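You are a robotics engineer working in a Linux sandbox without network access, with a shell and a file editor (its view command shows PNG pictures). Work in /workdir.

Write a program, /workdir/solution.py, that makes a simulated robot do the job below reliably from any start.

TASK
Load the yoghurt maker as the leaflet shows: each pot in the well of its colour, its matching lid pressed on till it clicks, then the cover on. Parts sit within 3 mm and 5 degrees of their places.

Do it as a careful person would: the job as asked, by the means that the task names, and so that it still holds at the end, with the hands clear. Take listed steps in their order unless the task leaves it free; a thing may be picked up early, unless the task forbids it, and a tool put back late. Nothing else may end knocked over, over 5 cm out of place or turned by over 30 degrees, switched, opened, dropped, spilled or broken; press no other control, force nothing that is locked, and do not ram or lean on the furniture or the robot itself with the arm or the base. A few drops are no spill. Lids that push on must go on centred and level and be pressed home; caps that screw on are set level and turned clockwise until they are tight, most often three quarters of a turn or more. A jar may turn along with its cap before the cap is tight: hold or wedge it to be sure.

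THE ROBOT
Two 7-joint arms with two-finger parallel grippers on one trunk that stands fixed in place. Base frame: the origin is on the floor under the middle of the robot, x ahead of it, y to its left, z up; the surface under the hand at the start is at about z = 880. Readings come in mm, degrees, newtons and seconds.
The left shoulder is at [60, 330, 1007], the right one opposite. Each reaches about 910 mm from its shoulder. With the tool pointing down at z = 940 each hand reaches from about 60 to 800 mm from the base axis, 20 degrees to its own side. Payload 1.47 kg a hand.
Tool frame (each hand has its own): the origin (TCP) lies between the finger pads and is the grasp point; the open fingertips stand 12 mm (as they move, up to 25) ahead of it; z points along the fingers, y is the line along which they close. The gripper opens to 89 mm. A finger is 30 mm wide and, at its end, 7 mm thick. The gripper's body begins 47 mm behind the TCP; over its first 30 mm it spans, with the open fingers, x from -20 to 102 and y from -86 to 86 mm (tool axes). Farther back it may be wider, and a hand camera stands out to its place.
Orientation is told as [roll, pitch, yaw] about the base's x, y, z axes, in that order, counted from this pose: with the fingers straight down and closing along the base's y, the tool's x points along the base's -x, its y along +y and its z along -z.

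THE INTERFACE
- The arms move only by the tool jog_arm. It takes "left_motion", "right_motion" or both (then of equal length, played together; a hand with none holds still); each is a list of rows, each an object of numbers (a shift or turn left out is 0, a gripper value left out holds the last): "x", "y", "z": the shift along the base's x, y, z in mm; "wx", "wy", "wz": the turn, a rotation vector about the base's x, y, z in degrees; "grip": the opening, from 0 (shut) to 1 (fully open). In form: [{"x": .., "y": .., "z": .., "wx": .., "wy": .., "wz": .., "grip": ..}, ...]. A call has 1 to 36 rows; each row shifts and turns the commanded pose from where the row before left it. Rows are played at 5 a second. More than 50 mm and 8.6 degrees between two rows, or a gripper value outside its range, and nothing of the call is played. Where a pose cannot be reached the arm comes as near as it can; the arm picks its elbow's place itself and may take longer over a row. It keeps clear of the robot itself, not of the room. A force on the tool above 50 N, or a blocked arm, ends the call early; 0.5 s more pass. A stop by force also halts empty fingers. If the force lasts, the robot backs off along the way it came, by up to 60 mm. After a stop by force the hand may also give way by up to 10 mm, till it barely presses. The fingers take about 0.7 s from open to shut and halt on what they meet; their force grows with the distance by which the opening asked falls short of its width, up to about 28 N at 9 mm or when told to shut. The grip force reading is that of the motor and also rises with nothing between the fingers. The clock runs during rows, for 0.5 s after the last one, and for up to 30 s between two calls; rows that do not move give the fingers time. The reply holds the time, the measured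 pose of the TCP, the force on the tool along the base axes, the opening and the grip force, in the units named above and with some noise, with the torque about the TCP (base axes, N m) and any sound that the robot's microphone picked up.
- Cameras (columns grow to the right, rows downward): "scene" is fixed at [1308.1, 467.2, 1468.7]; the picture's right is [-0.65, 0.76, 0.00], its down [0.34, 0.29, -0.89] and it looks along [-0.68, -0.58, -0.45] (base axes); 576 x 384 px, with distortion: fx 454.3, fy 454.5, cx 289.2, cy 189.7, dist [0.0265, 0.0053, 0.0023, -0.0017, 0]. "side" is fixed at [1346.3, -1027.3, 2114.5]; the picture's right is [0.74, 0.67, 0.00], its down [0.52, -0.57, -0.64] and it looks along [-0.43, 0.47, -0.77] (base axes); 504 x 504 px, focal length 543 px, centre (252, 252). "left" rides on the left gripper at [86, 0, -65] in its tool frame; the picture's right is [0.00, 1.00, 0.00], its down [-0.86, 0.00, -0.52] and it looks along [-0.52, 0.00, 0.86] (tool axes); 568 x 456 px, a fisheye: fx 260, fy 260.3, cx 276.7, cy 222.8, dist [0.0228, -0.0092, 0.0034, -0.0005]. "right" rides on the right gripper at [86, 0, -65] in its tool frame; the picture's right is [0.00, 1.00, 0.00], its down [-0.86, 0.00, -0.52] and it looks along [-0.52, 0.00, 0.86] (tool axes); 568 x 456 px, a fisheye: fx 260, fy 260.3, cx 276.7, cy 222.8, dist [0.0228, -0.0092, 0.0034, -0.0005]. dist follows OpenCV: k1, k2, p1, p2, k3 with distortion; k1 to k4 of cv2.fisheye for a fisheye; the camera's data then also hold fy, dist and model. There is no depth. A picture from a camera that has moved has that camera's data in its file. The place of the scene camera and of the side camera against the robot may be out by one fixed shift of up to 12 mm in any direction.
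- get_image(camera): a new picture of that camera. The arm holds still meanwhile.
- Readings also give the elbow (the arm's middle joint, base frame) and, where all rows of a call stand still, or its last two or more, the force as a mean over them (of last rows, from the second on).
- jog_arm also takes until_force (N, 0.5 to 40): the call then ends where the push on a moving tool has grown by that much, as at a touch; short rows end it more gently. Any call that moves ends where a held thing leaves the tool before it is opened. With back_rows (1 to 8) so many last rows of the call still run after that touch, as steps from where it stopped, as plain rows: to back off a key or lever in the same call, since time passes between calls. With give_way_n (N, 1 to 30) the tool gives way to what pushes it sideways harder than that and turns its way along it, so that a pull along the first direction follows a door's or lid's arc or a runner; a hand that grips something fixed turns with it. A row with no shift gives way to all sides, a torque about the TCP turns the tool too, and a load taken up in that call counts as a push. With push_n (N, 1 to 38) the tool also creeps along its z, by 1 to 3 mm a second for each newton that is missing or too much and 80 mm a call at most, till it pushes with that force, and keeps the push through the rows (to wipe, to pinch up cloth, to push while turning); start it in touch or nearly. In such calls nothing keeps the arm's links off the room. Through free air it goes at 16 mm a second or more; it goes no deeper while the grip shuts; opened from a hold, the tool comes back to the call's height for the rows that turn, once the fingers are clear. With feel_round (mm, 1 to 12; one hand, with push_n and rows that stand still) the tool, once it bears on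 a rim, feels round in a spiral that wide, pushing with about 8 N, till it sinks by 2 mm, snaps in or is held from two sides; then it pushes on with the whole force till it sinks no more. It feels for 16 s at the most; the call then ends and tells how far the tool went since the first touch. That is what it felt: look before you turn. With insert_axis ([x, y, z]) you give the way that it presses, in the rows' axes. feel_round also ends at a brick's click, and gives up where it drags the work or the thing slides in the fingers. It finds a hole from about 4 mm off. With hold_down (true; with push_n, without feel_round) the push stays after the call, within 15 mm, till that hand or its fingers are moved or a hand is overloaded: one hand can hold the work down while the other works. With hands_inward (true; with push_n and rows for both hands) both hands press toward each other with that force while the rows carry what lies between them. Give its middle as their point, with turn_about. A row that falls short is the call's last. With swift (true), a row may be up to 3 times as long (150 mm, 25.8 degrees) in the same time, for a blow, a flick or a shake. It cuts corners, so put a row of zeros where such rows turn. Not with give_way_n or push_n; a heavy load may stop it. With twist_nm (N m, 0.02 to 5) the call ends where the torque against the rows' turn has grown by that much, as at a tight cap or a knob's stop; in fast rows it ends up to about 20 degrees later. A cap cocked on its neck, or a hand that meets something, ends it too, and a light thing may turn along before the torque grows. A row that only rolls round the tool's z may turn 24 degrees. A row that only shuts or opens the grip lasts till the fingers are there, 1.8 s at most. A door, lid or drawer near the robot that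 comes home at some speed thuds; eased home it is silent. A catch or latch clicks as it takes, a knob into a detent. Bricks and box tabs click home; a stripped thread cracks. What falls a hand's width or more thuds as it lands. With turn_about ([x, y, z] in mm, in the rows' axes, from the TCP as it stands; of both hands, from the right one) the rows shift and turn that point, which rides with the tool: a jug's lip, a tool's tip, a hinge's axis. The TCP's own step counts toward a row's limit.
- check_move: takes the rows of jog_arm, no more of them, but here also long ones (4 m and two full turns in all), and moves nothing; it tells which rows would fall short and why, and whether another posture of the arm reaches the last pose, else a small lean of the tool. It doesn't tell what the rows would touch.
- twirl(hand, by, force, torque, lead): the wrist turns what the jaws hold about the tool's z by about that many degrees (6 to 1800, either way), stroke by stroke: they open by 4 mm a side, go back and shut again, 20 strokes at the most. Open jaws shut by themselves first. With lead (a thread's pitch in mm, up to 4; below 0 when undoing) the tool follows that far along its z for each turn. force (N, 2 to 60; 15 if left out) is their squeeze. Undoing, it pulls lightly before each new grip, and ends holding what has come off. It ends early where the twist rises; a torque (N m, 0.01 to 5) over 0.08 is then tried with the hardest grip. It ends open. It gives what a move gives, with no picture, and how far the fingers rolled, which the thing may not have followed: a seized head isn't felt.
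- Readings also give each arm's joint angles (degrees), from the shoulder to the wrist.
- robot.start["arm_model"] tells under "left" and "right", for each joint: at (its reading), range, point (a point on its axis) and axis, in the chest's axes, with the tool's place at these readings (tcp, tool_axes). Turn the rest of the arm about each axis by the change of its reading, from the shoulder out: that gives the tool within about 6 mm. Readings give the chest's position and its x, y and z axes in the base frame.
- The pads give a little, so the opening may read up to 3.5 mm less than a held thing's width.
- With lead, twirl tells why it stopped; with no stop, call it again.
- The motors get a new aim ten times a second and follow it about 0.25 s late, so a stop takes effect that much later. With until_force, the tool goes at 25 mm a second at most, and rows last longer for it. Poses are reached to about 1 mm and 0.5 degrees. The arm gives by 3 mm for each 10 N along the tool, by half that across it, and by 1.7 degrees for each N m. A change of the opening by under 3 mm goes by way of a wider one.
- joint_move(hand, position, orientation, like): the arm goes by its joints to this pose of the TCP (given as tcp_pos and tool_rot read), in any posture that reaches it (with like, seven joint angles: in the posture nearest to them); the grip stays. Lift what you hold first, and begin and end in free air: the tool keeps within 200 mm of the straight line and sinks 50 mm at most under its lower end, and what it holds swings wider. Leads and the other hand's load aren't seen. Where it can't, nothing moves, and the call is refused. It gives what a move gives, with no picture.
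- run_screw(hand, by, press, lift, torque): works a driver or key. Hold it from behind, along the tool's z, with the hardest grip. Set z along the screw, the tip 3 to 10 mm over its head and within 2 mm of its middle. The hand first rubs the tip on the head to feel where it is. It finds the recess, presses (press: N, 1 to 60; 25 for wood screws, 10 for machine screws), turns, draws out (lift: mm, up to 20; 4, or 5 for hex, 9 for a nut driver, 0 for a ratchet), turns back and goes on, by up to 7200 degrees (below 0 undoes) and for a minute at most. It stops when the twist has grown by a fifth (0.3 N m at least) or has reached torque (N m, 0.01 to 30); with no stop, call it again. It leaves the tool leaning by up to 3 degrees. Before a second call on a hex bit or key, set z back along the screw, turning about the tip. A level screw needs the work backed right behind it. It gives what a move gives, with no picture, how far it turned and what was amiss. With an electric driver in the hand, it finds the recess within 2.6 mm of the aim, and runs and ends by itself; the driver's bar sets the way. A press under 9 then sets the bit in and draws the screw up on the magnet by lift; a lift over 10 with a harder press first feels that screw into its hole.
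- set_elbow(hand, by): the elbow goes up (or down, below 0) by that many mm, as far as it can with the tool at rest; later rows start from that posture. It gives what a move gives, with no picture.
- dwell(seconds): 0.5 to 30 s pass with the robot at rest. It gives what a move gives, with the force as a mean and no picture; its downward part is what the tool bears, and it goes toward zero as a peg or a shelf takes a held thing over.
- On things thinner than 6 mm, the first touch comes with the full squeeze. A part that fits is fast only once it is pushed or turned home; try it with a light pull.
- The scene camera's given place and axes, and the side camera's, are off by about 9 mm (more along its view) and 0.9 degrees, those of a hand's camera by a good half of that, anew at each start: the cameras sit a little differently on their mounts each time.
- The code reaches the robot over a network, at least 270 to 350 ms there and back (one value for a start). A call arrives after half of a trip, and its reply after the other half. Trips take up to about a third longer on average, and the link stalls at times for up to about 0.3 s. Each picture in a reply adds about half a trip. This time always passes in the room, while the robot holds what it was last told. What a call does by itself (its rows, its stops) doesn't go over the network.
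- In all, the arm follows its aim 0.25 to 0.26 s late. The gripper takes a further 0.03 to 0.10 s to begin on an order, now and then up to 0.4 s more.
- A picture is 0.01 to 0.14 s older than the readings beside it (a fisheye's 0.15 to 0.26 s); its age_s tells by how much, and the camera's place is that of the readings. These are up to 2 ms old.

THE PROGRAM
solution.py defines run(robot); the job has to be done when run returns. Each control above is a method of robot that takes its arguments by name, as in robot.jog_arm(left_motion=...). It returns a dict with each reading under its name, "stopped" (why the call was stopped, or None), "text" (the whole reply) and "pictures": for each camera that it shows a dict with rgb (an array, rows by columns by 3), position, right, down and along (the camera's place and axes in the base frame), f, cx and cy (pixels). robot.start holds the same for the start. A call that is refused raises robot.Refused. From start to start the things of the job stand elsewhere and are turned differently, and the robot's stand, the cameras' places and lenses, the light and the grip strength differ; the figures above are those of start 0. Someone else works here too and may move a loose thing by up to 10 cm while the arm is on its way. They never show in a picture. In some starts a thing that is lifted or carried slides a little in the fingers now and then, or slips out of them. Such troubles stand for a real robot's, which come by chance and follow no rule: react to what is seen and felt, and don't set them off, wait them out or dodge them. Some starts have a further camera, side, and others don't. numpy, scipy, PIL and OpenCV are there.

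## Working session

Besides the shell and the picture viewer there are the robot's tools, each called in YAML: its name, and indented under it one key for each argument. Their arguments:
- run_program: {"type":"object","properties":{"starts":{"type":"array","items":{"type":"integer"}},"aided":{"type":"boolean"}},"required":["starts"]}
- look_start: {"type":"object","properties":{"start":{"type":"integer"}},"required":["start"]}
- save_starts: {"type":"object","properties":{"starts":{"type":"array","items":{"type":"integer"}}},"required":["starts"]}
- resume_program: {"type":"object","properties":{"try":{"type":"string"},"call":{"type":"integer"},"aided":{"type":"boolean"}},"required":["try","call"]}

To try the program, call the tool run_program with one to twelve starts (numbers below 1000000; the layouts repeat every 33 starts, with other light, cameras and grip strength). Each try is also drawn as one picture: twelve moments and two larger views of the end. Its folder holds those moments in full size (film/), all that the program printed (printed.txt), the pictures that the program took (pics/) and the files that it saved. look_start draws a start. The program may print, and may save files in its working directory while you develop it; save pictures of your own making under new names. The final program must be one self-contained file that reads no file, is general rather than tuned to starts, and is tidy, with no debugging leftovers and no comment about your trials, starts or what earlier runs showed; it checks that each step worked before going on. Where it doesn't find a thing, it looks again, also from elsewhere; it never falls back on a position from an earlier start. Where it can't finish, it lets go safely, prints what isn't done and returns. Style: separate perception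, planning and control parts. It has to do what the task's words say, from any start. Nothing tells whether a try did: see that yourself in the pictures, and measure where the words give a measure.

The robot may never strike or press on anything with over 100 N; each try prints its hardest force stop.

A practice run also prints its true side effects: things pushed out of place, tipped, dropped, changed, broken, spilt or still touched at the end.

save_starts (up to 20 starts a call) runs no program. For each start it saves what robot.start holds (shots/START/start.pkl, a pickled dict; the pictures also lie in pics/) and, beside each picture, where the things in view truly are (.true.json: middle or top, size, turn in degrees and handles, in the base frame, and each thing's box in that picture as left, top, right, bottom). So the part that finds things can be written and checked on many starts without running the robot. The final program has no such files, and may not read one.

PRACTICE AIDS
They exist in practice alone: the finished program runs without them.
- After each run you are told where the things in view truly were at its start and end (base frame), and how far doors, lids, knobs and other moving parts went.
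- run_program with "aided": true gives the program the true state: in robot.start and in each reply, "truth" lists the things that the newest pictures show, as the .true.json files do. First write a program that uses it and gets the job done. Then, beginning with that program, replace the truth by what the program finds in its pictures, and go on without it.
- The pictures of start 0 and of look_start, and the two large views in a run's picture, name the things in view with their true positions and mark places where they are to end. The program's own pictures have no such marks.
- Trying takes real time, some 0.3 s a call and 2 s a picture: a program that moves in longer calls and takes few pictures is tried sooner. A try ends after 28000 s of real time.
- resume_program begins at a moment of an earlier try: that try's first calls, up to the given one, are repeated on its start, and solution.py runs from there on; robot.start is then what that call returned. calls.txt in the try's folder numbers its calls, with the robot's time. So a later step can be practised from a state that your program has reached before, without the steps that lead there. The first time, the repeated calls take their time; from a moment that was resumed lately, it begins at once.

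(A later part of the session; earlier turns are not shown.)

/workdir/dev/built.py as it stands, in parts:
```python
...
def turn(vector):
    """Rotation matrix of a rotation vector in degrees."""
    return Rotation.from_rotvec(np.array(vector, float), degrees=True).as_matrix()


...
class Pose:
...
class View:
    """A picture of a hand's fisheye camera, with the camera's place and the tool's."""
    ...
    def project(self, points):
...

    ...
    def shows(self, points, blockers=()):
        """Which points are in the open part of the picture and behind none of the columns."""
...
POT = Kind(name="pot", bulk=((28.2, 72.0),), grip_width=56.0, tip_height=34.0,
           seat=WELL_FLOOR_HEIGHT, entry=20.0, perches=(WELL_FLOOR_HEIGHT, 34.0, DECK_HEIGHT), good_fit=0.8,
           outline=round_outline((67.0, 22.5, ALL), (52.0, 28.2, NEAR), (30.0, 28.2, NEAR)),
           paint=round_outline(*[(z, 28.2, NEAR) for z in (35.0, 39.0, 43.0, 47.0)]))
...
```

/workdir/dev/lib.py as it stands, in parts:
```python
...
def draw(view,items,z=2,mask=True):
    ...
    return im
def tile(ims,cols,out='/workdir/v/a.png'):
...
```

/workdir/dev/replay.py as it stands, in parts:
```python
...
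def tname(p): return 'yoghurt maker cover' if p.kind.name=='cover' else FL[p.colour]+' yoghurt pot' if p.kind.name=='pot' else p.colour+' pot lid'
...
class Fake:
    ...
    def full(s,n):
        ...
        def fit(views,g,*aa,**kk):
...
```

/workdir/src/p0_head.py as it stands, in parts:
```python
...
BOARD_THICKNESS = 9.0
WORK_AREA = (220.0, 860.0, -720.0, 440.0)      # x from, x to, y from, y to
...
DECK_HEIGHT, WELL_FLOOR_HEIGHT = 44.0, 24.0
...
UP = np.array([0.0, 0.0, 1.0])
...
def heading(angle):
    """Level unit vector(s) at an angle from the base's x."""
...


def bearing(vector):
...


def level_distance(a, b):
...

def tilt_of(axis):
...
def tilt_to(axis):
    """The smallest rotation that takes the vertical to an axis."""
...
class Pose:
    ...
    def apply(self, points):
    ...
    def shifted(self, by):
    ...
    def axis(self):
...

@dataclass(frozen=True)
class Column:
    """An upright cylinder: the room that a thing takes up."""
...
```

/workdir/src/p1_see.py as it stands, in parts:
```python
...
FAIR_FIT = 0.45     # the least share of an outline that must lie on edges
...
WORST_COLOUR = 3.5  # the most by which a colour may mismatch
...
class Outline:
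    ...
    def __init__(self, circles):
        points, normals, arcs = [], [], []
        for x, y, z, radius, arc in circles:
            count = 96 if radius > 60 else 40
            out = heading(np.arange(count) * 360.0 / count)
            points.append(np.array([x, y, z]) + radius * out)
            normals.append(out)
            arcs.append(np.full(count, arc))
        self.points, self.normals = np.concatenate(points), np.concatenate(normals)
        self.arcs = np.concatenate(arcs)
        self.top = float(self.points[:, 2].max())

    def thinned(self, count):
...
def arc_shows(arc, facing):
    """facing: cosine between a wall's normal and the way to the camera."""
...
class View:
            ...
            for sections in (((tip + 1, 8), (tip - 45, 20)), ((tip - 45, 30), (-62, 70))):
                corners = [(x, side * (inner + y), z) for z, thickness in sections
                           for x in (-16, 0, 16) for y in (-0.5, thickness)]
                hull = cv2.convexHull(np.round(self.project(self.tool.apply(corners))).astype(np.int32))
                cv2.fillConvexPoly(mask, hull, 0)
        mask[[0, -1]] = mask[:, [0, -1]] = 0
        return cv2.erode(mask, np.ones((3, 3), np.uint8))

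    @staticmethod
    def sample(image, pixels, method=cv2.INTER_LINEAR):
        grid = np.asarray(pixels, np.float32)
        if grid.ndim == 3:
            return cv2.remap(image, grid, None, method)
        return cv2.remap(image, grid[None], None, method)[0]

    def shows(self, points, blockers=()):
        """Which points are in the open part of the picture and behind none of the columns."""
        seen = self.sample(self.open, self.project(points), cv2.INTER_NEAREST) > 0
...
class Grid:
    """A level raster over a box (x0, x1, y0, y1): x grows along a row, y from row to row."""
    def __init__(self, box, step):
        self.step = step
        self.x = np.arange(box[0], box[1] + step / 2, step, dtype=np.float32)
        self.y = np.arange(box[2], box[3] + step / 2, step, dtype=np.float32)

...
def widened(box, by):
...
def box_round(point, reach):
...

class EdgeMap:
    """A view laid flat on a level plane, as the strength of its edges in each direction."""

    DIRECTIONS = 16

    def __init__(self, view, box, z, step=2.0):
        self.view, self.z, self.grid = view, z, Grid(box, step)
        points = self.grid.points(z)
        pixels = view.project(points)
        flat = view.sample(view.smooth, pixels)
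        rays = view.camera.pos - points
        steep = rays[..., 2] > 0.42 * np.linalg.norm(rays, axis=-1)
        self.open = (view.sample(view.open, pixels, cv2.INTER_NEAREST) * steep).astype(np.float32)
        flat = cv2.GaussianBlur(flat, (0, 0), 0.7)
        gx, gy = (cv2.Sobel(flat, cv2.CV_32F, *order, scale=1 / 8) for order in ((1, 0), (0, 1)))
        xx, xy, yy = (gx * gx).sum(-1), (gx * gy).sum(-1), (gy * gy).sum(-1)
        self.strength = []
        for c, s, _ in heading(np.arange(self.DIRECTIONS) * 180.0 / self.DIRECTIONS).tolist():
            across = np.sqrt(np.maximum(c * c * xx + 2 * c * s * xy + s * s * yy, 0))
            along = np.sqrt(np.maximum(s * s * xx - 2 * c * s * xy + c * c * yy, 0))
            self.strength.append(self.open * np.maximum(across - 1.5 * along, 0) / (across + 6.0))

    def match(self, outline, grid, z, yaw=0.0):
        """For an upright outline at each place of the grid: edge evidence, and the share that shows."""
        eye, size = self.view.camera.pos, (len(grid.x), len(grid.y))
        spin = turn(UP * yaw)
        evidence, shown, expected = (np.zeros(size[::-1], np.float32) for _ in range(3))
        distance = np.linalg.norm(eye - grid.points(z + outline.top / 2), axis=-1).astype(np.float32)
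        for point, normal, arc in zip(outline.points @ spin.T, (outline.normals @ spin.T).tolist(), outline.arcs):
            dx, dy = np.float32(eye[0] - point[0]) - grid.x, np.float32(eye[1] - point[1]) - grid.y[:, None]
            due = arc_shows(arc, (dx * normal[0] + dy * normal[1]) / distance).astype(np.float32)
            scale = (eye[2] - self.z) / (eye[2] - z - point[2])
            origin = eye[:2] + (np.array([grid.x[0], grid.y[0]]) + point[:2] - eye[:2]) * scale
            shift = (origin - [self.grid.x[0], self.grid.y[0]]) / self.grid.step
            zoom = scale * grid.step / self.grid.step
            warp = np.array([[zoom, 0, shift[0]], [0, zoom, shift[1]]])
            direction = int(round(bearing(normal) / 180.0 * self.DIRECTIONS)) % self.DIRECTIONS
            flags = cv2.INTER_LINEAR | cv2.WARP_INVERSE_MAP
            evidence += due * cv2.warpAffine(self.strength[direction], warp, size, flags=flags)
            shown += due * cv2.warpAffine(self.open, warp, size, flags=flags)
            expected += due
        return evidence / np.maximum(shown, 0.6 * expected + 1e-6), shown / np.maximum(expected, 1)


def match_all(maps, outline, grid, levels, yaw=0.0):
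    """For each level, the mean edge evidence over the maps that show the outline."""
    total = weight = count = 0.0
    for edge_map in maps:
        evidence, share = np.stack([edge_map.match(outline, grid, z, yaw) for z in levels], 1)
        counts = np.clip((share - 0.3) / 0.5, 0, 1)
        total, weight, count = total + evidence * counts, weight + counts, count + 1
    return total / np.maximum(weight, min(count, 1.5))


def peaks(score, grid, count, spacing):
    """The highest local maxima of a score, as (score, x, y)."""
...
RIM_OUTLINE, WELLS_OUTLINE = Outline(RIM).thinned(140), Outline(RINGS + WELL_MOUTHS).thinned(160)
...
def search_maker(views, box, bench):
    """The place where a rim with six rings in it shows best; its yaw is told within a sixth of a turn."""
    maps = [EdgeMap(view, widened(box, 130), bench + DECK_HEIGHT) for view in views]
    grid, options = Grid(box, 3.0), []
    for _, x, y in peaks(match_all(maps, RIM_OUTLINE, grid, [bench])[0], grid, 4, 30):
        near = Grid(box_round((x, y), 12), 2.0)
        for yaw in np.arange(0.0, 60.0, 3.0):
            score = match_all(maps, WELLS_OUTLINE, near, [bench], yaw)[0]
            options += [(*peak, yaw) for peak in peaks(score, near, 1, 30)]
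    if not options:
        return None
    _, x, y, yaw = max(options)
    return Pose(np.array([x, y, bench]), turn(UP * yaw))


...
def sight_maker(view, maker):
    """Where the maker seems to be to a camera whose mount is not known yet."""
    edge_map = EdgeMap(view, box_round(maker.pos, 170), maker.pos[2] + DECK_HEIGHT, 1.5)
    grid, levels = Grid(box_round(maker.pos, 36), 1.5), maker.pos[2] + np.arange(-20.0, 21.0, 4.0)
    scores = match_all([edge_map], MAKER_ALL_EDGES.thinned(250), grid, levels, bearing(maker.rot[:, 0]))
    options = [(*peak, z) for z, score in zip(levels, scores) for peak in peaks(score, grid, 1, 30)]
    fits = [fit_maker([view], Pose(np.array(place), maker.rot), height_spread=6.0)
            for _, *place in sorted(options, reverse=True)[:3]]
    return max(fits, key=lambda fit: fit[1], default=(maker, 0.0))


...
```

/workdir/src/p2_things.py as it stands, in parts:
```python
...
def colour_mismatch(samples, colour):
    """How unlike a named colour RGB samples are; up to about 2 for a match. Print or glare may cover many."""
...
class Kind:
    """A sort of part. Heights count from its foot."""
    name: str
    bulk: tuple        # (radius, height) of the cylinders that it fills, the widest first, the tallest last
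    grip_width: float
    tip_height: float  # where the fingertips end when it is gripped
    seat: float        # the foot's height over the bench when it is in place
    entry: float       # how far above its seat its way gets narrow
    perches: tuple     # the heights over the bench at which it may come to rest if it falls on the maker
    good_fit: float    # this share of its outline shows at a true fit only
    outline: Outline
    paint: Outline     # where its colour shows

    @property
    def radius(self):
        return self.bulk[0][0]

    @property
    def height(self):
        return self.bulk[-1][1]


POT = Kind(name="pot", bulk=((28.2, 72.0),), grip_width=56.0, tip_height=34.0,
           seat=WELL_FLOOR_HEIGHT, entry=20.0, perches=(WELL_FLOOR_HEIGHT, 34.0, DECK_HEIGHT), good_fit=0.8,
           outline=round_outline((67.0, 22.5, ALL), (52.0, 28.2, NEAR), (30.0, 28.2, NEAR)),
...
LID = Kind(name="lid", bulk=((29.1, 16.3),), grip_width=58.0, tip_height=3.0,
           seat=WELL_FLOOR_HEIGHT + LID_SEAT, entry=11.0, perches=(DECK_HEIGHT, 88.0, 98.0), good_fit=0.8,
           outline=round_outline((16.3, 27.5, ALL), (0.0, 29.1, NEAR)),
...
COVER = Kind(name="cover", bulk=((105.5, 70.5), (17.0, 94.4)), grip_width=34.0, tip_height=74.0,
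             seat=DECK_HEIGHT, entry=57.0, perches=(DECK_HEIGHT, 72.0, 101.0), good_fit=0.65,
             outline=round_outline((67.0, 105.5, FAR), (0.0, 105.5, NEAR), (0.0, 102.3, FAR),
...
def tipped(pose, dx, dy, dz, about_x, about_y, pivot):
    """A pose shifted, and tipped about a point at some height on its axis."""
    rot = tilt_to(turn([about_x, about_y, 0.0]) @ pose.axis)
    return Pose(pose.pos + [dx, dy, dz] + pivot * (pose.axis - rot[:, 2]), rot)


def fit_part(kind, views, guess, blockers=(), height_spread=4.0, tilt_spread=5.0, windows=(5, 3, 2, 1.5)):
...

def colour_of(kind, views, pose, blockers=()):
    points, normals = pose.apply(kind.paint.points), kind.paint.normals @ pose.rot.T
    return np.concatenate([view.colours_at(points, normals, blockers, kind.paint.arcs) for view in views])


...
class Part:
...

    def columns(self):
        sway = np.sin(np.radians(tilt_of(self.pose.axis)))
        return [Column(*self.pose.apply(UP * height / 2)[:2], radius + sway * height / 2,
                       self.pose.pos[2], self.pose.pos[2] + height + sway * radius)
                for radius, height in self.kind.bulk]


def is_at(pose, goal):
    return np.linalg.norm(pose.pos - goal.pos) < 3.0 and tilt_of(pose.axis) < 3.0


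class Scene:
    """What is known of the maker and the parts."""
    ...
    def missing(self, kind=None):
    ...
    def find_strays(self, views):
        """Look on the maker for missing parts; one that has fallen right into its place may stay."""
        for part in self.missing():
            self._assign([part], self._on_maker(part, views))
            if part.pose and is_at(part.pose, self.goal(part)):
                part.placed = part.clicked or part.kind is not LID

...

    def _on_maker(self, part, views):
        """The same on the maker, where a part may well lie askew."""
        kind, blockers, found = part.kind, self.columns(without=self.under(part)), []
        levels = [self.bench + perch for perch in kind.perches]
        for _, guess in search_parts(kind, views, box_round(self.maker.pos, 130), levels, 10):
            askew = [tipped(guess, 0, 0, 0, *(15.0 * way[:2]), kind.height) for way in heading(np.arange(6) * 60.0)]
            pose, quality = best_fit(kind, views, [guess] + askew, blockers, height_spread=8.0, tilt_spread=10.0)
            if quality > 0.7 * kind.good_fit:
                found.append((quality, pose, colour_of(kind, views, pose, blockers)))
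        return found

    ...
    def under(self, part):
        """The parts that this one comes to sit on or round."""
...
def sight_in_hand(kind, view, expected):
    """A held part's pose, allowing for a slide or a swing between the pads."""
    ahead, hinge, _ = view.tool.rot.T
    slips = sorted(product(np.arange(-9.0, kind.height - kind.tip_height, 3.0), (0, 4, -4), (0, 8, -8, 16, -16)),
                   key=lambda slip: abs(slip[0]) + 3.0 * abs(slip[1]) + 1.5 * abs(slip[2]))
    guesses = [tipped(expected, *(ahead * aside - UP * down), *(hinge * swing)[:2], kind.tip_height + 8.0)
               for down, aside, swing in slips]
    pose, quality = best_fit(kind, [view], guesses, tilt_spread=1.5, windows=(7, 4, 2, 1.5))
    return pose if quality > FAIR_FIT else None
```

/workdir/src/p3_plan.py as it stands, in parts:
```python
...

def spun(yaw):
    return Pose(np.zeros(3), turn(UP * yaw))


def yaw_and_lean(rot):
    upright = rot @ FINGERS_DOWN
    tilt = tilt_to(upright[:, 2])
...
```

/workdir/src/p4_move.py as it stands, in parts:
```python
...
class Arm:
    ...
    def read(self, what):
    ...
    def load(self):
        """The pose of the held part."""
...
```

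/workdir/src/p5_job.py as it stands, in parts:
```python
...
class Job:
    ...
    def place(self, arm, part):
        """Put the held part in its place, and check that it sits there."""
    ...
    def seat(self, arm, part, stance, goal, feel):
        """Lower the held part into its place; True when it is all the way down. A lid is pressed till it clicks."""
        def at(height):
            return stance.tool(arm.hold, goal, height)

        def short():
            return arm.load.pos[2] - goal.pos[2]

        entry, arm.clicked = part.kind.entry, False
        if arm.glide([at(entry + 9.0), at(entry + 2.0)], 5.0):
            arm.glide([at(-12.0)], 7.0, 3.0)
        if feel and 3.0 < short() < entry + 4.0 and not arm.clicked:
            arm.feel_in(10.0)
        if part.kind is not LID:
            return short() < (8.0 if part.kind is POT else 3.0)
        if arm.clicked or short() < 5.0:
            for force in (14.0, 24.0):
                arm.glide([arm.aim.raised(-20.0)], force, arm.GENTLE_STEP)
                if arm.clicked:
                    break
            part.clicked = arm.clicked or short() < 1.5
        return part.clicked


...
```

```bash
cd /workdir; cat > dev/land.py <<'E'
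import pickle,sys,numpy as np
def tr(run,n,name,a=-2,b=30):
    L=pickle.load(open(f'/workdir/runs/{run}/log.pkl','rb')); last=None
    for i in range(n+a,min(n+b,len(L))):
        for t in L[i][2].get('truth',[]):
            if name in t['name']:
                s=(t['centre'],t['tilt'])
                if s!=last: print('   ',run,i,t['name'],*s,t['yaw'])
                last=s
if __name__=='__main__':
    for x in sys.argv[1:]:
        run,n,name=x.split(':'); tr(run,int(n),name)
E
python3 dev/land.py 013_start55:63:lemon 014_start60:368:'white pot lid' 014_start62:111:plain; python3 dev/show.py 013_start55 61 63 | cut -c1-200;  python3 dev/show.py 014_start62 109 111 | cut -c1-200; for s in 58 59 60 61 62 63 64 65; do echo == $s; grep -A13 "strays" runs/014_start$s/fits.txt | grep -v "tilt 0.0/0 .*False\|True$" | cut -c1-110 | awk '!s[$0]++' | head -8; done
```

```text
    013_start55 61 lemon yoghurt pot [340.0, -90.0, 1007.0] 0 -166.0
    013_start55 62 lemon yoghurt pot [340.0, -90.0, 1007.0] 1 -166.0
    013_start55 63 lemon yoghurt pot [409.0, -136.0, 916.0] 0 -170.0
    013_start55 90 lemon yoghurt pot [410.0, -136.0, 916.0] 0 -170.0
    013_start55 91 lemon yoghurt pot [409.0, -136.0, 1008.0] 0 -169.0
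    013_start55 92 lemon yoghurt pot [409.0, -136.0, 1007.0] 0 -169.0
    014_start60 366 white pot lid [338.0, -89.0, 934.0] 0 -6.0
    014_start60 368 white pot lid [402.0, -121.0, 888.0] 0 -43.0
    014_start60 394 white pot lid [402.0, -120.0, 888.0] 0 -43.0
    014_start60 395 white pot lid [403.0, -120.0, 935.0] 1 -43.0
    014_start60 396 white pot lid [403.0, -120.0, 934.0] 1 -43.0
    014_start60 397 white pot lid [642.0, -251.0, 999.0] 1 162.0
    014_start62 109 plain yoghurt pot [684.0, -19.0, 1007.0] 0 173.0
    014_start62 110 plain yoghurt pot [684.0, -19.0, 1006.0] 0 173.0
    014_start62 111 plain yoghurt pot [684.0, -106.0, 922.0] 16 126.0
    014_start62 138 plain yoghurt pot [685.0, -132.0, 1010.0] 16 127.0
    014_start62 140 plain yoghurt pot [621.0, -306.0, 1007.0] 0 144.0
61 162 r 8 d [ 0.3  0.  90.8] p [ 340.3  -89.8 1027.9] e [-0.1  0.1 -0.2] [0.2, 0.3, 0.7] F [0.3, 0.4, -2.4] g 55.1
62 pic right
63 166 r 15 d [ 335.7 -157.2    0.2] p [ 516.  -174.2 1026.5] e [-160.    72.8   -1.6] [-0.2, 0.4, -16.9] F [-0.4, -1.3, -0.6] g 0.1 stopped in row 9 (right hand): the held thing left the tool; the co
109 272 r 7 d [-0.2  0.8 82.4] p [ 680.9  -19.3 1029.7] e [-0.1 -0.1 -0.8] [0.3, -11.9, -4.7] F [-0.2, -0.5, -1.9] g 55.8
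110 pic right
111 275 r 17 d [ -58.1 -283.5   -0.1] p [ 645.2 -183.2 1045.1] e [ 22.4 119.6  15.5] [0.3, -12.3, -66.9] F [0.2, -1.9, 0.1] g 0.0 stopped in row 10 (right hand): the held thing left the tool; the comm
== 58
126 strays 
     yellow pot: tilt 0.5/0 err [-0.8  0.4  2.1]True 
--
405 strays 
     yellow pot: tilt 0.0/0 err [ 0.4 -0.2  1.8]True 
     red pot: tilt 0.0/0 err [-0.  -0.1  1.8]True 
     white pot: tilt 0.0/0 err [-0.5  0.8  1.8]True 
     brown pot: tilt 0.0/0 err [-0.5 -0.4  1.8]True 
== 59
161 strays 
     yellow pot: tilt 0.0/0 err [-1.3  0.3  1. ]True 
     red pot: tilt 0.0/0 err [0.7 0.3 1. ]True 
     white pot: MISSINGFalse 
--
230 strays 
295 strays 
     yellow pot: tilt 0.0/0 err [-1.4  0.5  1. ]True 
== 60
152 strays 
     yellow pot: tilt 0.5/0 err [-0.4 -0.9  1.4]False 
--
495 strays 
     yellow pot: tilt 0.0/0 err [-0.5 -0.5  1.3]True 
     red pot: tilt 0.0/0 err [-1.  -0.4  1.3]True 
     white pot: tilt 0.0/0 err [-1.   0.4  1.3]True 
     brown pot: tilt 0.0/0 err [0.4 0.2 1.3]True 
== 61
228 strays 
     yellow pot: tilt 0.0/0 err [-0.3  0.   2. ]True 
     red pot: tilt 0.0/0 err [0.7 0.  2. ]True 
     white pot: tilt 0.0/0 err [1.3 0.  2. ]True 
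     green pot: MISSINGFalse 
     brown lid: tilt 10.7/12 err [-0.   0.1  3. ]False 
--
298 strays 
== 62
238 strays 
     yellow pot: tilt 0.0/0 err [-0.7  0.3  1.2]True 
     red pot: tilt 0.0/0 err [-0.3  0.3  1.2]True 
     white pot: tilt 0.0/0 err [-0.5 -0.   1.2]True 
     green pot: tilt 0.4/0 err [-0.  -0.1  1.5]True 
     white lid: tilt 15.5/12 err [-0.7 -1.3  1.8]False 
--
377 strays 
== 63
143 strays 
     yellow pot: tilt 0.0/0 err [ 0.1 -0.9  1.5]True 
     red pot: MISSINGFalse 
     red lid: tilt 14.1/13 err [0.8 0.2 1.2]False 
--
235 strays 
     yellow pot: tilt 0.0/0 err [-0.  -0.8  1.5]True 
     white pot: tilt 0.0/0 err [-0.3  0.2  1.5]True 
== 64
130 strays 
     yellow pot: tilt 0.5/0 err [ 0.3 -0.7  1.5]False 
     white lid: tilt 12.7/13 err [-0.2 -1.   3.4]False 
     green lid: tilt 8.8/11 err [-0.3 -1.   2.4]False 
== 65
333 strays 
     yellow pot: tilt 0.0/0 err [0.7 0.5 1.1]True 
     red pot: tilt 0.0/0 err [ 0.7 -1.4  1.1]True 
     white pot: tilt 0.0/0 err [-0.1 -0.8  1.1]True 
     brown pot: tilt 0.0/0 err [1.1 0.7 1.1]True 
     blue pot: tilt 0.0/0 err [-0.9 -0.4  1.1]True 
     green pot: tilt 0.0/0 err [-0.1  0.   1.1]True 
     yellow lid: tilt 0.0/0 err [0.7 0.5 1.2]True 
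```

```bash
cd /workdir/dev; cat >> lib.py <<'E'
import re
def runviews(run,a,b):
    """calibrated views of calls a..b, the newest truth, and the maker."""
    F=_rp.Fake(run); txt=open(F.dir+'/fits.txt').read().split('\n'); cal=[l for l in txt if ' calib ' in l][-2:]
    mounts=dict(zip(('right','left'),[json.loads(re.search(r'\[.*?\]',l)[0]) for l in cal])); V=[]
    for n in range(1,min(b+1,len(F.L))):
        for t in F.L[n][2].get('truth',[]): F.truth[t['name']]=dict(t,n=n)
        if F.L[n][0]=='get_image' and n>=a: h=F.L[n][1]['camera']; V.append(S.View(F.full(n)['pictures'][h],88.7,np.array(mounts[h])))
    l=[l for l in txt if ' maker True' in l and int(l.split()[0])<=b][-1]; m=re.search(r'\[(.*)\] (\S+)',l)
    return V,F.truth,S.Pose(np.array(m[1].split(),float),S.turn(S.UP*float(m[2])))
def crop(v,c,items=(),z=3,r=220):
    im=np.pad(draw(v,items,z=z,mask=False),((r,r),(r,r),(0,0))); x,y=np.clip((v.project(c)*z).astype(int),0,[568*z-1,456*z-1])
    return im[y:y+2*r,x:x+2*r]
def nearest(V,c,k):
    c=np.array(c,float); ok=[v for v in V if v.shows(c[None])[0]]
    return sorted(ok,key=lambda v:np.linalg.norm(v.camera.pos-c))[:k]
E
cat > t19.py <<'E'
from lib import *
ims=[]
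for run,a,b,name in (('014_start59',95,161,'plain yoghurt pot'),('014_start61',165,228,'pistachio yoghurt pot'),('014_start63',80,143,'strawberry yoghurt pot')):
    V,T,M=runviews(run,a,b); t=T[name]; print(len(V),t)
    ims+=[crop(v,np.array(t['centre']),z=4,r=170) for v in nearest(V,t['centre'],8)[::2]]
tile(ims,4)
E
OMP_NUM_THREADS=1 timeout 300 python3 t19.py
```

```text
30 {'name': 'plain yoghurt pot', 'centre': [612.0, -314.0, 947.0], 'size': [56.0, 56.0, 72.0], 'yaw': 32.0, 'tilt': 47, 'foot_top_z': [896.0, 998.0], 'n': 161}
31 {'name': 'pistachio yoghurt pot', 'centre': [612.0, -171.0, 946.0], 'size': [56.0, 56.0, 72.0], 'yaw': 124.0, 'tilt': 54, 'foot_top_z': [898.0, 993.0], 'n': 228}
30 {'name': 'strawberry yoghurt pot', 'centre': [407.0, -13.0, 908.0], 'size': [56.0, 56.0, 72.0], 'yaw': 52.0, 'tilt': 90, 'foot_top_z': [869.0, 947.0], 'n': 143}
```

View /workdir/v/a.png

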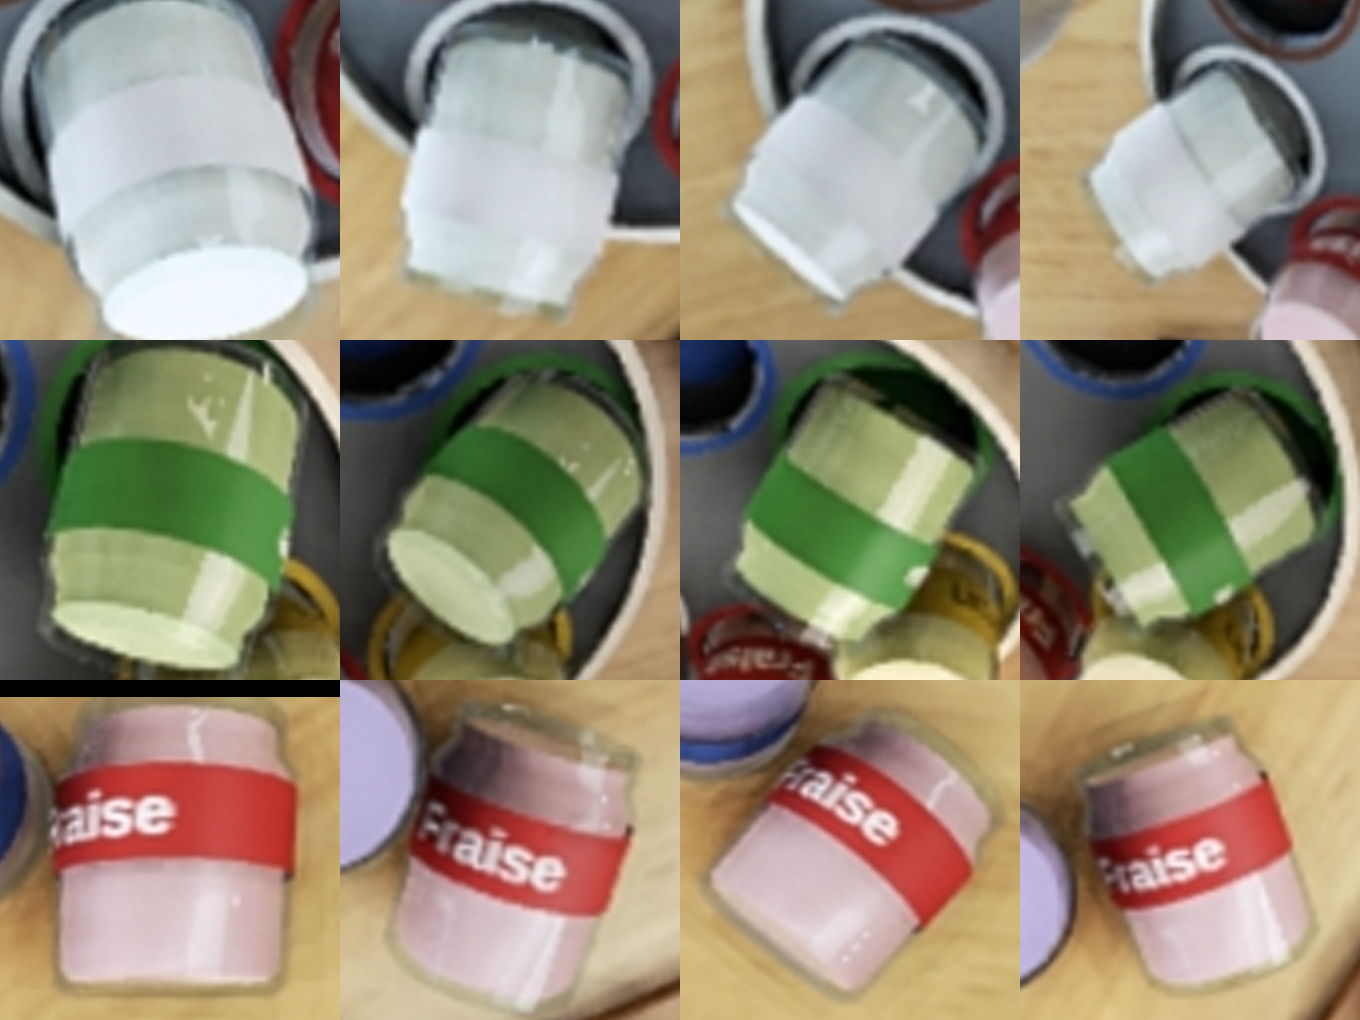

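```bash
cd /workdir; cp -r src /tmp/src_014; cat > dev/ed.py <<'E'
def sub(f,a,b):
    f='/workdir/src/'+f; s=open(f).read(); assert s.count(a)==1,(f,s.count(a),a); open(f,'w').write(s.replace(a,b))
def between(f,a,b,new):
    f='/workdir/src/'+f; s=open(f).read(); i=s.index(a); j=s.index(b,i); open(f,'w').write(s[:i]+new+s[j:])
E
cd dev; python3 - <<'E'
from ed import *
sub('p5_job.py','''                if arm.clicked:
                    break
            part.clicked = arm.clicked or short() < 1.5
        return part.clicked
''','''                if arm.clicked:
                    break
        return arm.clicked
''')
# ---- outlines in any attitude
sub('p1_see.py','''        self.arcs = np.concatenate(arcs)
        self.top = float(self.points[:, 2].max())
''','''        self.arcs, self.axis = np.concatenate(arcs), UP

    def posed(self, pose):
        outline = copy.copy(self)
        outline.points, outline.normals, outline.axis = pose.apply(self.points), self.normals @ pose.rot.T, pose.axis
        return outline
''')
between('p1_see.py','    def match(self, outline, grid','            scale = (eye[2]','''    def match(self, outline, grid, z):
        """For an outline at each place of the grid: edge evidence, and the share that shows.

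        The grid must be small if the outline is tilted, for then its edges' directions depend on the place.
        """
        eye, size = self.view.camera.pos, (len(grid.x), len(grid.y))
        evidence, shown, expected = (np.zeros(size[::-1], np.float32) for _ in range(3))
        distance = np.linalg.norm(eye - grid.points(z + outline.points[:, 2].mean()), axis=-1).astype(np.float32)
        rays = eye - outline.points - [grid.x.mean(), grid.y.mean(), z]
        across = np.cross(np.cross(outline.axis, outline.normals), rays)
        directions = np.round(np.arctan2(across[:, 1], across[:, 0]) / np.pi * self.DIRECTIONS).astype(int)
        for point, normal, arc, direction in zip(outline.points, outline.normals.astype(np.float32), outline.arcs,
                                                 directions % self.DIRECTIONS):
            dx, dy, dz = (eye - point - UP * z).astype(np.float32)
            facing = ((dx - grid.x) * normal[0] + (dy - grid.y[:, None]) * normal[1] + dz * normal[2]) / distance
            due = arc_shows(arc, facing).astype(np.float32)
''')
sub('p1_see.py','''            direction = int(round(bearing(normal) / 180.0 * self.DIRECTIONS)) % self.DIRECTIONS
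''','')
sub('p1_see.py','def match_all(maps, outline, grid, levels, yaw=0.0):','def match_all(maps, outline, grid, levels):')
sub('p1_see.py','edge_map.match(outline, grid, z, yaw)','edge_map.match(outline, grid, z)')
sub('p1_see.py','match_all(maps, WELLS_OUTLINE, near, [bench], yaw)[0]','match_all(maps, WELLS_OUTLINE.posed(spun(yaw)), near, [bench])[0]')
sub('p1_see.py','MAKER_ALL_EDGES.thinned(250), grid, levels, bearing(maker.rot[:, 0]))','MAKER_ALL_EDGES.thinned(250).posed(Pose(np.zeros(3), maker.rot)), grid, levels)')
sub('p3_plan.py','''def spun(yaw):
    return Pose(np.zeros(3), turn(UP * yaw))


''','')
sub('p0_head.py','''@dataclass(frozen=True)
class Column:''','''def spun(yaw):
    return Pose(np.zeros(3), turn(UP * yaw))


@dataclass(frozen=True)
class Column:''')
sub('p2_things.py','''    """A pose shifted, and tipped about a point at some height on its axis."""
    rot = tilt_to(turn([about_x, about_y, 0.0]) @ pose.axis)
''','''    """A pose shifted, and tipped about its own x and y round a point at some height on its axis."""
    rot = tilt_to(pose.rot @ turn([about_x, about_y, 0.0])[:, 2])
''')
sub('p2_things.py','''    guesses = [tipped(expected, *(ahead * aside - UP * down), *(hinge * swing)[:2], kind.tip_height + 8.0)
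               for down, aside, swing in slips]
''','''    guesses = [tipped(expected, *(ahead * aside - expected.axis * down), *(hinge @ expected.rot * swing)[:2],
                      kind.tip_height + 8.0) for down, aside, swing in slips]
''')
between('p2_things.py','def colour_of(','    points, normals','''def attitudes(kind, steepest):
    """Poses at all tilts up to the steepest, some 15 degrees apart, with the foot's edge on the level 0."""
    for tilt in np.arange(0.0, steepest + 1.0, 15.0):
        sway = np.sin(np.radians(tilt))
        for way in np.linspace(0.0, 360.0, max(round(24 * sway), 1), endpoint=False):
            yield Pose(UP * kind.radius * sway, turn(tilt * heading(way)))


def search_askew(kind, views, box, levels):
    """The poses in which an outline shows best within a small box, resting on one of the levels."""
    grid, found = Grid(box, 4.0), []
    maps = [EdgeMap(view, widened(box, kind.radius + kind.height + 30), levels[0] + 0.7 * kind.height, 3.5)
            for view in views]
    for attitude in attitudes(kind, kind.steepest):
        for z, score in zip(levels, match_all(maps, kind.outline.thinned(40).posed(attitude), grid, levels)):
            found += [(peak, attitude.shifted([x, y, z])) for peak, x, y in peaks(score, grid, 4, 20)]
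    return found


def nearest_views(views, box, z, count):
    """The views that show most of a box from nearby."""
    points = Grid(box, 20.0).points(z).reshape(-1, 3)
    return sorted(views, key=lambda v: -(v.shows(points) / ((v.camera.pos - points) ** 2).sum(-1)).sum())[:count]


def colour_of(kind, views, pose, blockers=()):
''')
sub('p2_things.py','''    good_fit: float    #''','''    steepest: float    # the most that it may be tilted after a fall and still be set right
    good_fit: float    #''')
sub('p2_things.py','''entry=20.0, perches=(WELL_FLOOR_HEIGHT, 34.0, DECK_HEIGHT), good_fit=0.8,''','''entry=20.0, perches=(WELL_FLOOR_HEIGHT, 34.0, DECK_HEIGHT), steepest=90.0, good_fit=0.8,''')
sub('p2_things.py','''perches=(DECK_HEIGHT, 88.0, 98.0), good_fit''','''perches=(DECK_HEIGHT, 88.0, 98.0), steepest=45.0, good_fit''')
sub('p2_things.py','''perches=(DECK_HEIGHT, 72.0, 101.0), good_fit''','''perches=(DECK_HEIGHT, 72.0, 101.0), steepest=30.0, good_fit''')
between('p2_things.py','    def columns(self):\n        sway','def is_at','''    def columns(self):
        tilt, columns = np.radians(tilt_of(self.pose.axis)), []
        for radius, height in self.kind.bulk:
            x, y, z = self.pose.apply(UP * height / 2)
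            up = height / 2 * abs(np.cos(tilt)) + radius * np.sin(tilt)
            out = min(radius + height / 2 * np.sin(tilt), np.hypot(radius, height / 2))
            columns.append(Column(x, y, out, z - up, z + up))
        return columns


''')
between('p2_things.py','    def _on_maker(','    @staticmethod\n    def _assign','''    def _fallen(self, part, views):
        """The same for a part that may lie askew, or on the maker."""
        kind, blockers, guesses, found = part.kind, self.columns(without=self.under(part)), [], []
        places = [(box, (0.0, BOARD_THICKNESS)) for box in tiles(WORK_AREA, 220.0)]
        places += [(box, kind.perches) for box in tiles(box_round(self.maker.pos, 140), 140.0)]
        for box, levels in places:
            near = nearest_views(views, box, self.bench + levels[0], 6)
            guesses += search_askew(kind, near, box, self.bench + np.array(levels))
        for _, guess in sorted(guesses, key=lambda guess: -guess[0]):
            middle = guess.apply(UP * kind.height / 2)
            taken = any(level_distance(middle, (c.x, c.y)) < c.radius + 15.0 and c.bottom < middle[2] < c.top - 8.0
                        for c in blockers)
            if len(found) < 40 and not taken:
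                near = nearest_views(views, box_round(middle, 20), middle[2], 10)
                if colour_mismatch(colour_of(kind, near, guess, blockers), part.colour) < WORST_COLOUR:
                    pose, quality = fit_part(kind, near, guess, blockers, height_spread=8.0, tilt_spread=10.0)
                    found.append((quality, pose, colour_of(kind, near, pose, blockers)))
        return [fit for fit in found if fit[0] > FAIR_FIT]

''')
sub('p2_things.py','self._on_maker(part, views)','self._fallen(part, views)')
sub('p1_see.py','''class EdgeMap:''','''def tiles(box, size):
    """The box cut into equal boxes of at most this size."""
    x, y = (np.linspace(low, high, int(np.ceil((high - low) / size - 1e-6)) + 1) for low, high in (box[:2], box[2:]))
    return [(*xs, *ys) for xs, ys in product(zip(x, x[1:]), zip(y, y[1:]))]


class EdgeMap:''')
E
cat > t20.py <<'E'
from lib import *
import time
def scene_from_truth(T,M,missing):
    wells={}
    sc=S.Scene(M,wells)
    for p in sc.parts:
        t=T[_rp.tname(p)]
        if str(p)==missing: continue
        p.pose=S.Pose(np.array(t['centre'],float)-[0,0,p.kind.height/2-1.5]); p.placed=p.kind is not S.COVER and S.level_distance(p.pose.pos,M.pos)<80
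    return sc
CASES=[('014_start59',95,161,'white pot'),('014_start61',165,228,'green pot'),('014_start63',80,143,'red pot'),('014_start60',430,495,'blue lid'),('014_start65',268,333,'white lid'),
       ('014_start58',62,126,'yellow pot'),('014_start58',340,405,'red lid'),('014_start58',515,580,'cover'),('014_start64',65,130,'yellow pot')]
if __name__=='__main__':
  ims=[]
  for i in map(int,sys.argv[1:]):
    run,a,b,name=CASES[i]; V,T,M=runviews(run,a,b); sc=scene_from_truth(T,M,name); part=sc.missing()[0]; t=T[_rp.tname(part)]
    t0=time.time(); old=S.FAIR_FIT; S.FAIR_FIT=0; c=sc._fallen(part,V); S.FAIR_FIT=old
    print(run,name,len(V),'true',t['centre'],t['tilt'],f'{time.time()-t0:.0f}s')
    rows=[(q,np.linalg.norm(p.apply([0,0,part.kind.height/2])-t['centre']),S.tilt_of(p.axis),S.colour_mismatch(s,part.colour),k) for k,(q,p,s) in enumerate(c)]
    for r in sorted(rows,reverse=True)[:2]+sorted([r for r in rows if r[1]>5],reverse=True)[:2]: print('   q %.2f err %.1f tilt %.0f col %.1f rank %d'%r)
    print('   first good rank',min([r[4] for r in rows if r[1]<5],default=None))
    if c: pickle.dump([(p.pos,p.rot) for q,p,s in sorted(c,key=lambda x:-x[0])][0],open(f'/tmp/stray{i}.pkl','wb'))
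E
nproc; for i in "0 3" "1 4" "2 5"; do OMP_NUM_THREADS=1 timeout 550 python3 t20.py $i > "/tmp/o$i.txt" 2>&1 & done; wait; cat /tmp/o?\ ?.txt
```

```text
2
Traceback (most recent call last):
  File "/workdir/dev/t20.py", line 16, in <module>
    run,a,b,name=CASES[i]; V,T,M=runviews(run,a,b); sc=scene_from_truth(T,M,name); part=sc.missing()[0]; t=T[_rp.tname(part)]
                                                       ~~~~~~~~~~~~~~~~^^^^^^^^^^
  File "/workdir/dev/t20.py", line 7, in scene_from_truth
    t=T[_rp.tname(p)]
        ^^^
NameError: name '_rp' is not defined
Traceback (most recent call last):
  File "/workdir/dev/t20.py", line 16, in <module>
    run,a,b,name=CASES[i]; V,T,M=runviews(run,a,b); sc=scene_from_truth(T,M,name); part=sc.missing()[0]; t=T[_rp.tname(part)]
                                                       ~~~~~~~~~~~~~~~~^^^^^^^^^^
  File "/workdir/dev/t20.py", line 7, in scene_from_truth
    t=T[_rp.tname(p)]
        ^^^
NameError: name '_rp' is not defined
Traceback (most recent call last):
  File "/workdir/dev/t20.py", line 16, in <module>
    run,a,b,name=CASES[i]; V,T,M=runviews(run,a,b); sc=scene_from_truth(T,M,name); part=sc.missing()[0]; t=T[_rp.tname(part)]
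                                                       ~~~~~~~~~~~~~~~~^^^^^^^^^^
  File "/workdir/dev/t20.py", line 7, in scene_from_truth
    t=T[_rp.tname(p)]
        ^^^
NameError: name '_rp' is not defined
```

```bash
cd /workdir/dev; sed -i 's/^import time$/import time, replay as _rp/' t20.py; grep -h strays ../runs/014_start{58,60,64,65}/fits.txt | tr '\n' ' '; rm /tmp/o*.txt; OMP_NUM_THREADS=1 timeout 550 python3 t20.py 0 1 3 > /tmp/o1.txt 2>&1 & sleep 3; OMP_NUM_THREADS=1 timeout 550 python3 t20.py 2 4 5 > /tmp/o2.txt 2>&1; wait; cat /tmp/o?.txt
```

```text
126 strays  405 strays  583 strays  152 strays  495 strays  130 strays  333 strays  
```

```bash
cd /workdir/dev; cat > t21.py <<'E'
from t20 import *
import cProfile
run,a,b,name=CASES[2]; t0=time.time(); V,T,M=runviews(run,a,b); print('load',time.time()-t0,flush=True); sc=scene_from_truth(T,M,name); part=sc.missing()[0]
box=S.tiles(S.WORK_AREA,220.)[3]; print(box,len(S.tiles(S.WORK_AREA,220.)))
cProfile.run("near=S.nearest_views(V,box,881,6); g=S.search_askew(S.POT,near,box,[881,890])",'/tmp/prof')
import pstats; pstats.Stats('/tmp/prof').sort_stats('tottime').print_stats(6)
E
OMP_NUM_THREADS=1 timeout 250 python3 t21.py 2>&1 | tail -16 | cut -c1-150; uptime; ps aux --sort=-%cpu | head -4 | cut -c1-150
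```

```text
Tue Dec 22 02:10:54 2026    /tmp/prof

         719341 function calls in 11.864 seconds

   Ordered by: internal time
   List reduced from 140 to 6 due to restriction <6>

   ncalls  tottime  percall  cumtime  percall filename:lineno(function)
    99840    4.467    0.000    4.467    0.000 {warpAffine}
     1248    3.965    0.003   11.550    0.009 /workdir/dev/built.py:296(match)
    49920    1.655    0.000    1.655    0.000 /workdir/dev/built.py:166(arc_shows)
   108589    0.305    0.000    0.305    0.000 {method 'astype' of 'numpy.ndarray' objects}
   104964    0.241    0.000    0.241    0.000 {built-in method numpy.array}
     5076    0.147    0.000    0.147    0.000 {method 'reduce' of 'numpy.ufunc' objects}


 02:10:54 up  7:52,  0 users,  load average: 1.63, 1.70, 1.49
USER       PID %CPU %MEM    VSZ   RSS TTY      STAT START   TIME COMMAND
root        48  1.4  0.0      0     0 ?        S    Dec21   6:38 [kswapd0]
root         1  0.6  0.3  67480 13144 ?        S<Ll Dec21   3:01 /process_api --firecracker-init --addr 0.0.0.0:2024 --max-ws-buffer-size 32768 --bloc
```

```bash
cd /workdir/dev; python3 - <<'E'
from ed import *
between('p1_see.py','        eye, size = self.view.camera.pos','def match_all','''        eye, size = self.view.camera.pos, (len(grid.x), len(grid.y))
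        rays = (eye - grid.points(z)).astype(np.float32).transpose(2, 0, 1)
        facing = np.tensordot(outline.normals.astype(np.float32), rays, 1)
        facing -= (outline.normals * outline.points).sum(-1)[:, None, None]
        facing /= np.linalg.norm(rays - outline.points.mean(0)[:, None, None], axis=0)
        due = arc_shows(outline.arcs[:, None, None], facing)
        across = np.cross(np.cross(outline.axis, outline.normals), rays.mean((1, 2)) - outline.points)
        directions = np.round(np.arctan2(across[:, 1], across[:, 0]) / np.pi * self.DIRECTIONS).astype(int)
        scales = (eye[2] - self.z) / (eye[2] - z - outline.points[:, 2:])
        shifts = (eye[:2] + (grid.origin + outline.points[:, :2] - eye[:2]) * scales - self.grid.origin) / self.grid.step
        sums = np.zeros((*size[::-1], 2), np.float32)
        for k in np.nonzero(due.any((1, 2)))[0]:
            warp = np.c_[np.eye(2) * scales[k] * grid.step / self.grid.step, shifts[k]]
            layer = self.layers[directions[k] % self.DIRECTIONS]
            flat = cv2.warpAffine(layer, warp, size, flags=cv2.INTER_LINEAR | cv2.WARP_INVERSE_MAP)
            cv2.accumulate(flat, sums, due[k].view(np.uint8))
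        evidence, shown, expected = sums[..., 0], sums[..., 1], due.sum(0)
        return evidence / np.maximum(shown, 0.6 * expected + 1e-6), shown / np.maximum(expected, 1)


''')
sub('p1_see.py','''        self.open = (view.sample(view.open, pixels, cv2.INTER_NEAREST) * steep).astype(np.float32)
''','''        shown = (view.sample(view.open, pixels, cv2.INTER_NEAREST) * steep).astype(np.float32)
''')
sub('p1_see.py','        self.strength = []\n','        self.layers = []  # for each direction: the strength, and where the picture shows the plane\n')
sub('p1_see.py','''            self.strength.append(self.open * np.maximum(across - 1.5 * along, 0) / (across + 6.0))
''','''            self.layers.append(np.dstack([shown * np.maximum(across - 1.5 * along, 0) / (across + 6.0), shown]))
''')
sub('p1_see.py','''        self.step = step
        self.x =''','''        self.step, self.origin = step, np.array([box[0], box[2]], float)
        self.x =''')
sub('p2_things.py','places = [(box, (0.0, BOARD_THICKNESS)) for','places = [(box, [BOARD_THICKNESS / 2]) for')
E
OMP_NUM_THREADS=1 timeout 250 python3 t21.py 2>&1 | tail -14 | cut -c1-150
```

```text
         1489323 function calls in 7.713 seconds

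   Ordered by: internal time
   List reduced from 158 to 6 due to restriction <6>

   ncalls  tottime  percall  cumtime  percall filename:lineno(function)
    36149    1.886    0.000    1.886    0.000 {warpAffine}
     1248    1.690    0.001    7.409    0.006 /workdir/dev/built.py:296(match)
    36149    0.577    0.000    0.577    0.000 {accumulate}
     7572    0.413    0.000    0.413    0.000 {method 'reduce' of 'numpy.ufunc' objects}
```

```bash
cd /workdir/dev; python3 - <<'E'
from ed import *
sub('p1_see.py','''        sums = np.zeros((*size[::-1], 2), np.float32)
''','''        warps = np.dstack([np.eye(2) * scales[..., None] * grid.step / self.grid.step, shifts])
        sums = np.zeros((*size[::-1], 2), np.float32)
''')
sub('p1_see.py','''            warp = np.c_[np.eye(2) * scales[k] * grid.step / self.grid.step, shifts[k]]
''','')
sub('p1_see.py','cv2.warpAffine(layer, warp, size','cv2.warpAffine(layer, warps[k], size')
E
rm /tmp/o*.txt; OMP_NUM_THREADS=1 timeout 560 python3 -u t20.py 0 1 3 > /tmp/o1.txt 2>&1 & sleep 3; OMP_NUM_THREADS=1 timeout 560 python3 -u t20.py 2 4 5 > /tmp/o2.txt 2>&1; wait; cat /tmp/o?.txt
```

```text
014_start59 white pot 30 true [612.0, -314.0, 947.0] 47 69s
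   q 0.63 err 496.2 tilt 44 col 1.2 rank 36
   q 0.48 err 404.2 tilt 76 col 1.4 rank 28
   q 0.63 err 496.2 tilt 44 col 1.2 rank 36
   q 0.48 err 404.2 tilt 76 col 1.4 rank 28
   first good rank None
014_start61 green pot 31 true [612.0, -171.0, 946.0] 54 75s
   q 0.43 err 370.3 tilt 95 col 3.5 rank 1
   q 0.37 err 106.5 tilt 50 col 3.3 rank 37
   q 0.43 err 370.3 tilt 95 col 3.5 rank 1
   q 0.37 err 106.5 tilt 50 col 3.3 rank 37
   first good rank None
014_start60 blue lid 31 true [632.0, -179.0, 932.0] 0 45s
   q 0.86 err 1.3 tilt 1 col 0.0 rank 18
   q 0.86 err 1.1 tilt 0 col 0.0 rank 9
   q 0.64 err 65.5 tilt 29 col 4.0 rank 0
   q 0.61 err 64.8 tilt 3 col 3.7 rank 12
   first good rank 1
014_start63 red pot 30 true [407.0, -13.0, 908.0] 90 70s
   q 0.37 err 336.8 tilt 43 col 2.3 rank 19
   q 0.37 err 334.0 tilt 41 col 2.4 rank 35
   q 0.37 err 336.8 tilt 43 col 2.3 rank 19
   q 0.37 err 334.0 tilt 41 col 2.4 rank 35
   first good rank None
014_start65 white lid 30 true [601.0, -240.0, 932.0] 180 32s
   q 0.80 err 3.0 tilt 5 col 1.1 rank 6
   q 0.80 err 2.9 tilt 5 col 1.1 rank 38
   q 0.57 err 73.2 tilt 33 col 0.6 rank 1
   q 0.56 err 72.6 tilt 32 col 0.7 rank 3
   first good rank 5
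014_start58 yellow pot 30 true [677.0, -160.0, 940.0] 0 84s
   q 0.83 err 2.1 tilt 0 col 0.3 rank 39
   q 0.83 err 2.0 tilt 0 col 0.3 rank 24
   q 0.52 err 487.2 tilt 46 col 2.0 rank 25
   q 0.47 err 520.5 tilt 46 col 2.0 rank 19
   first good rank 0
```

```bash
cd /workdir/dev; cat > t21.py <<'E'
from t20 import *
ims=[]
for i in (0,1,2):
    run,a,b,name=CASES[i]; V,T,M=runviews(run,a,b); sc=scene_from_truth(T,M,name); part=sc.missing()[0]; t=T[_rp.tname(part)]; c=np.array(t['centre'])+[0,0,1.5]
    near=S.nearest_views(V,S.box_round(c,20),c[2],10); bl=sc.columns(without=sc.under(part)); fits=[]
    for w in range(0,360,15):
        R=S.turn(t['tilt']*S.heading(float(w))); fits.append(S.fit_part(S.POT,near,S.Pose(c-R[:,2]*36,R),bl,height_spread=8.,tilt_spread=10.)+(w,))
    fits.sort(key=lambda f:-f[1]); print(name,[(round(q,2),w,round(S.tilt_of(p.axis)),round(np.linalg.norm(p.apply([0,0,36])-c),1)) for p,q,w in fits[:8]])
    P=fits[0][0]; pickle.dump((P.pos,P.rot),open(f'/workdir/dev/stray{i}.pkl','wb'))
    ims+=[crop(v,c,[(S.POT.outline,P)],z=4,r=170) for v in near[:8:2]]
    places = [(box, [4.5]) for box in S.tiles(S.WORK_AREA, 220.0)] if i==2 else [(box, S.POT.perches) for box in S.tiles(S.box_round(M.pos, 140), 140.0)]
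    for box,lv in places:
        if box[0]<P.pos[0]<box[1] and box[2]<P.pos[1]<box[3]:
            g=S.search_askew(S.POT,S.nearest_views(V,box,881+lv[0],6),box,M.pos[2]+np.array(lv)); g.sort(key=lambda x:-x[0])
            print('  top',[(round(s,2),round(S.tilt_of(p.axis)),round(np.linalg.norm(p.apply([0,0,36])-c))) for s,p in g[:6]])
            print('  true',[(k,round(s,2),round(np.degrees(np.arccos(p.axis@P.axis))),round(np.linalg.norm(p.apply([0,0,36])-c))) for k,(s,p) in enumerate(g) if np.linalg.norm(p.apply([0,0,36])-c)<10 and p.axis@P.axis>.9][:4])
tile(ims,4)
E
OMP_NUM_THREADS=1 timeout 550 python3 t21.py 2>&1 | tail -14 | sed 's/np.float64//g' | cut -c1-250
```

```text
Traceback (most recent call last):
  File "/workdir/dev/t21.py", line 4, in <module>
    run,a,b,name=CASES[i]; V,T,M=runviews(run,a,b); sc=scene_from_truth(T,M,name); part=sc.missing()[0]; t=T[_rp.tname(part)]; c=np.array(t['centre'])+[0,0,1.5]
                                                                                                             ^^^
NameError: name '_rp' is not defined
```

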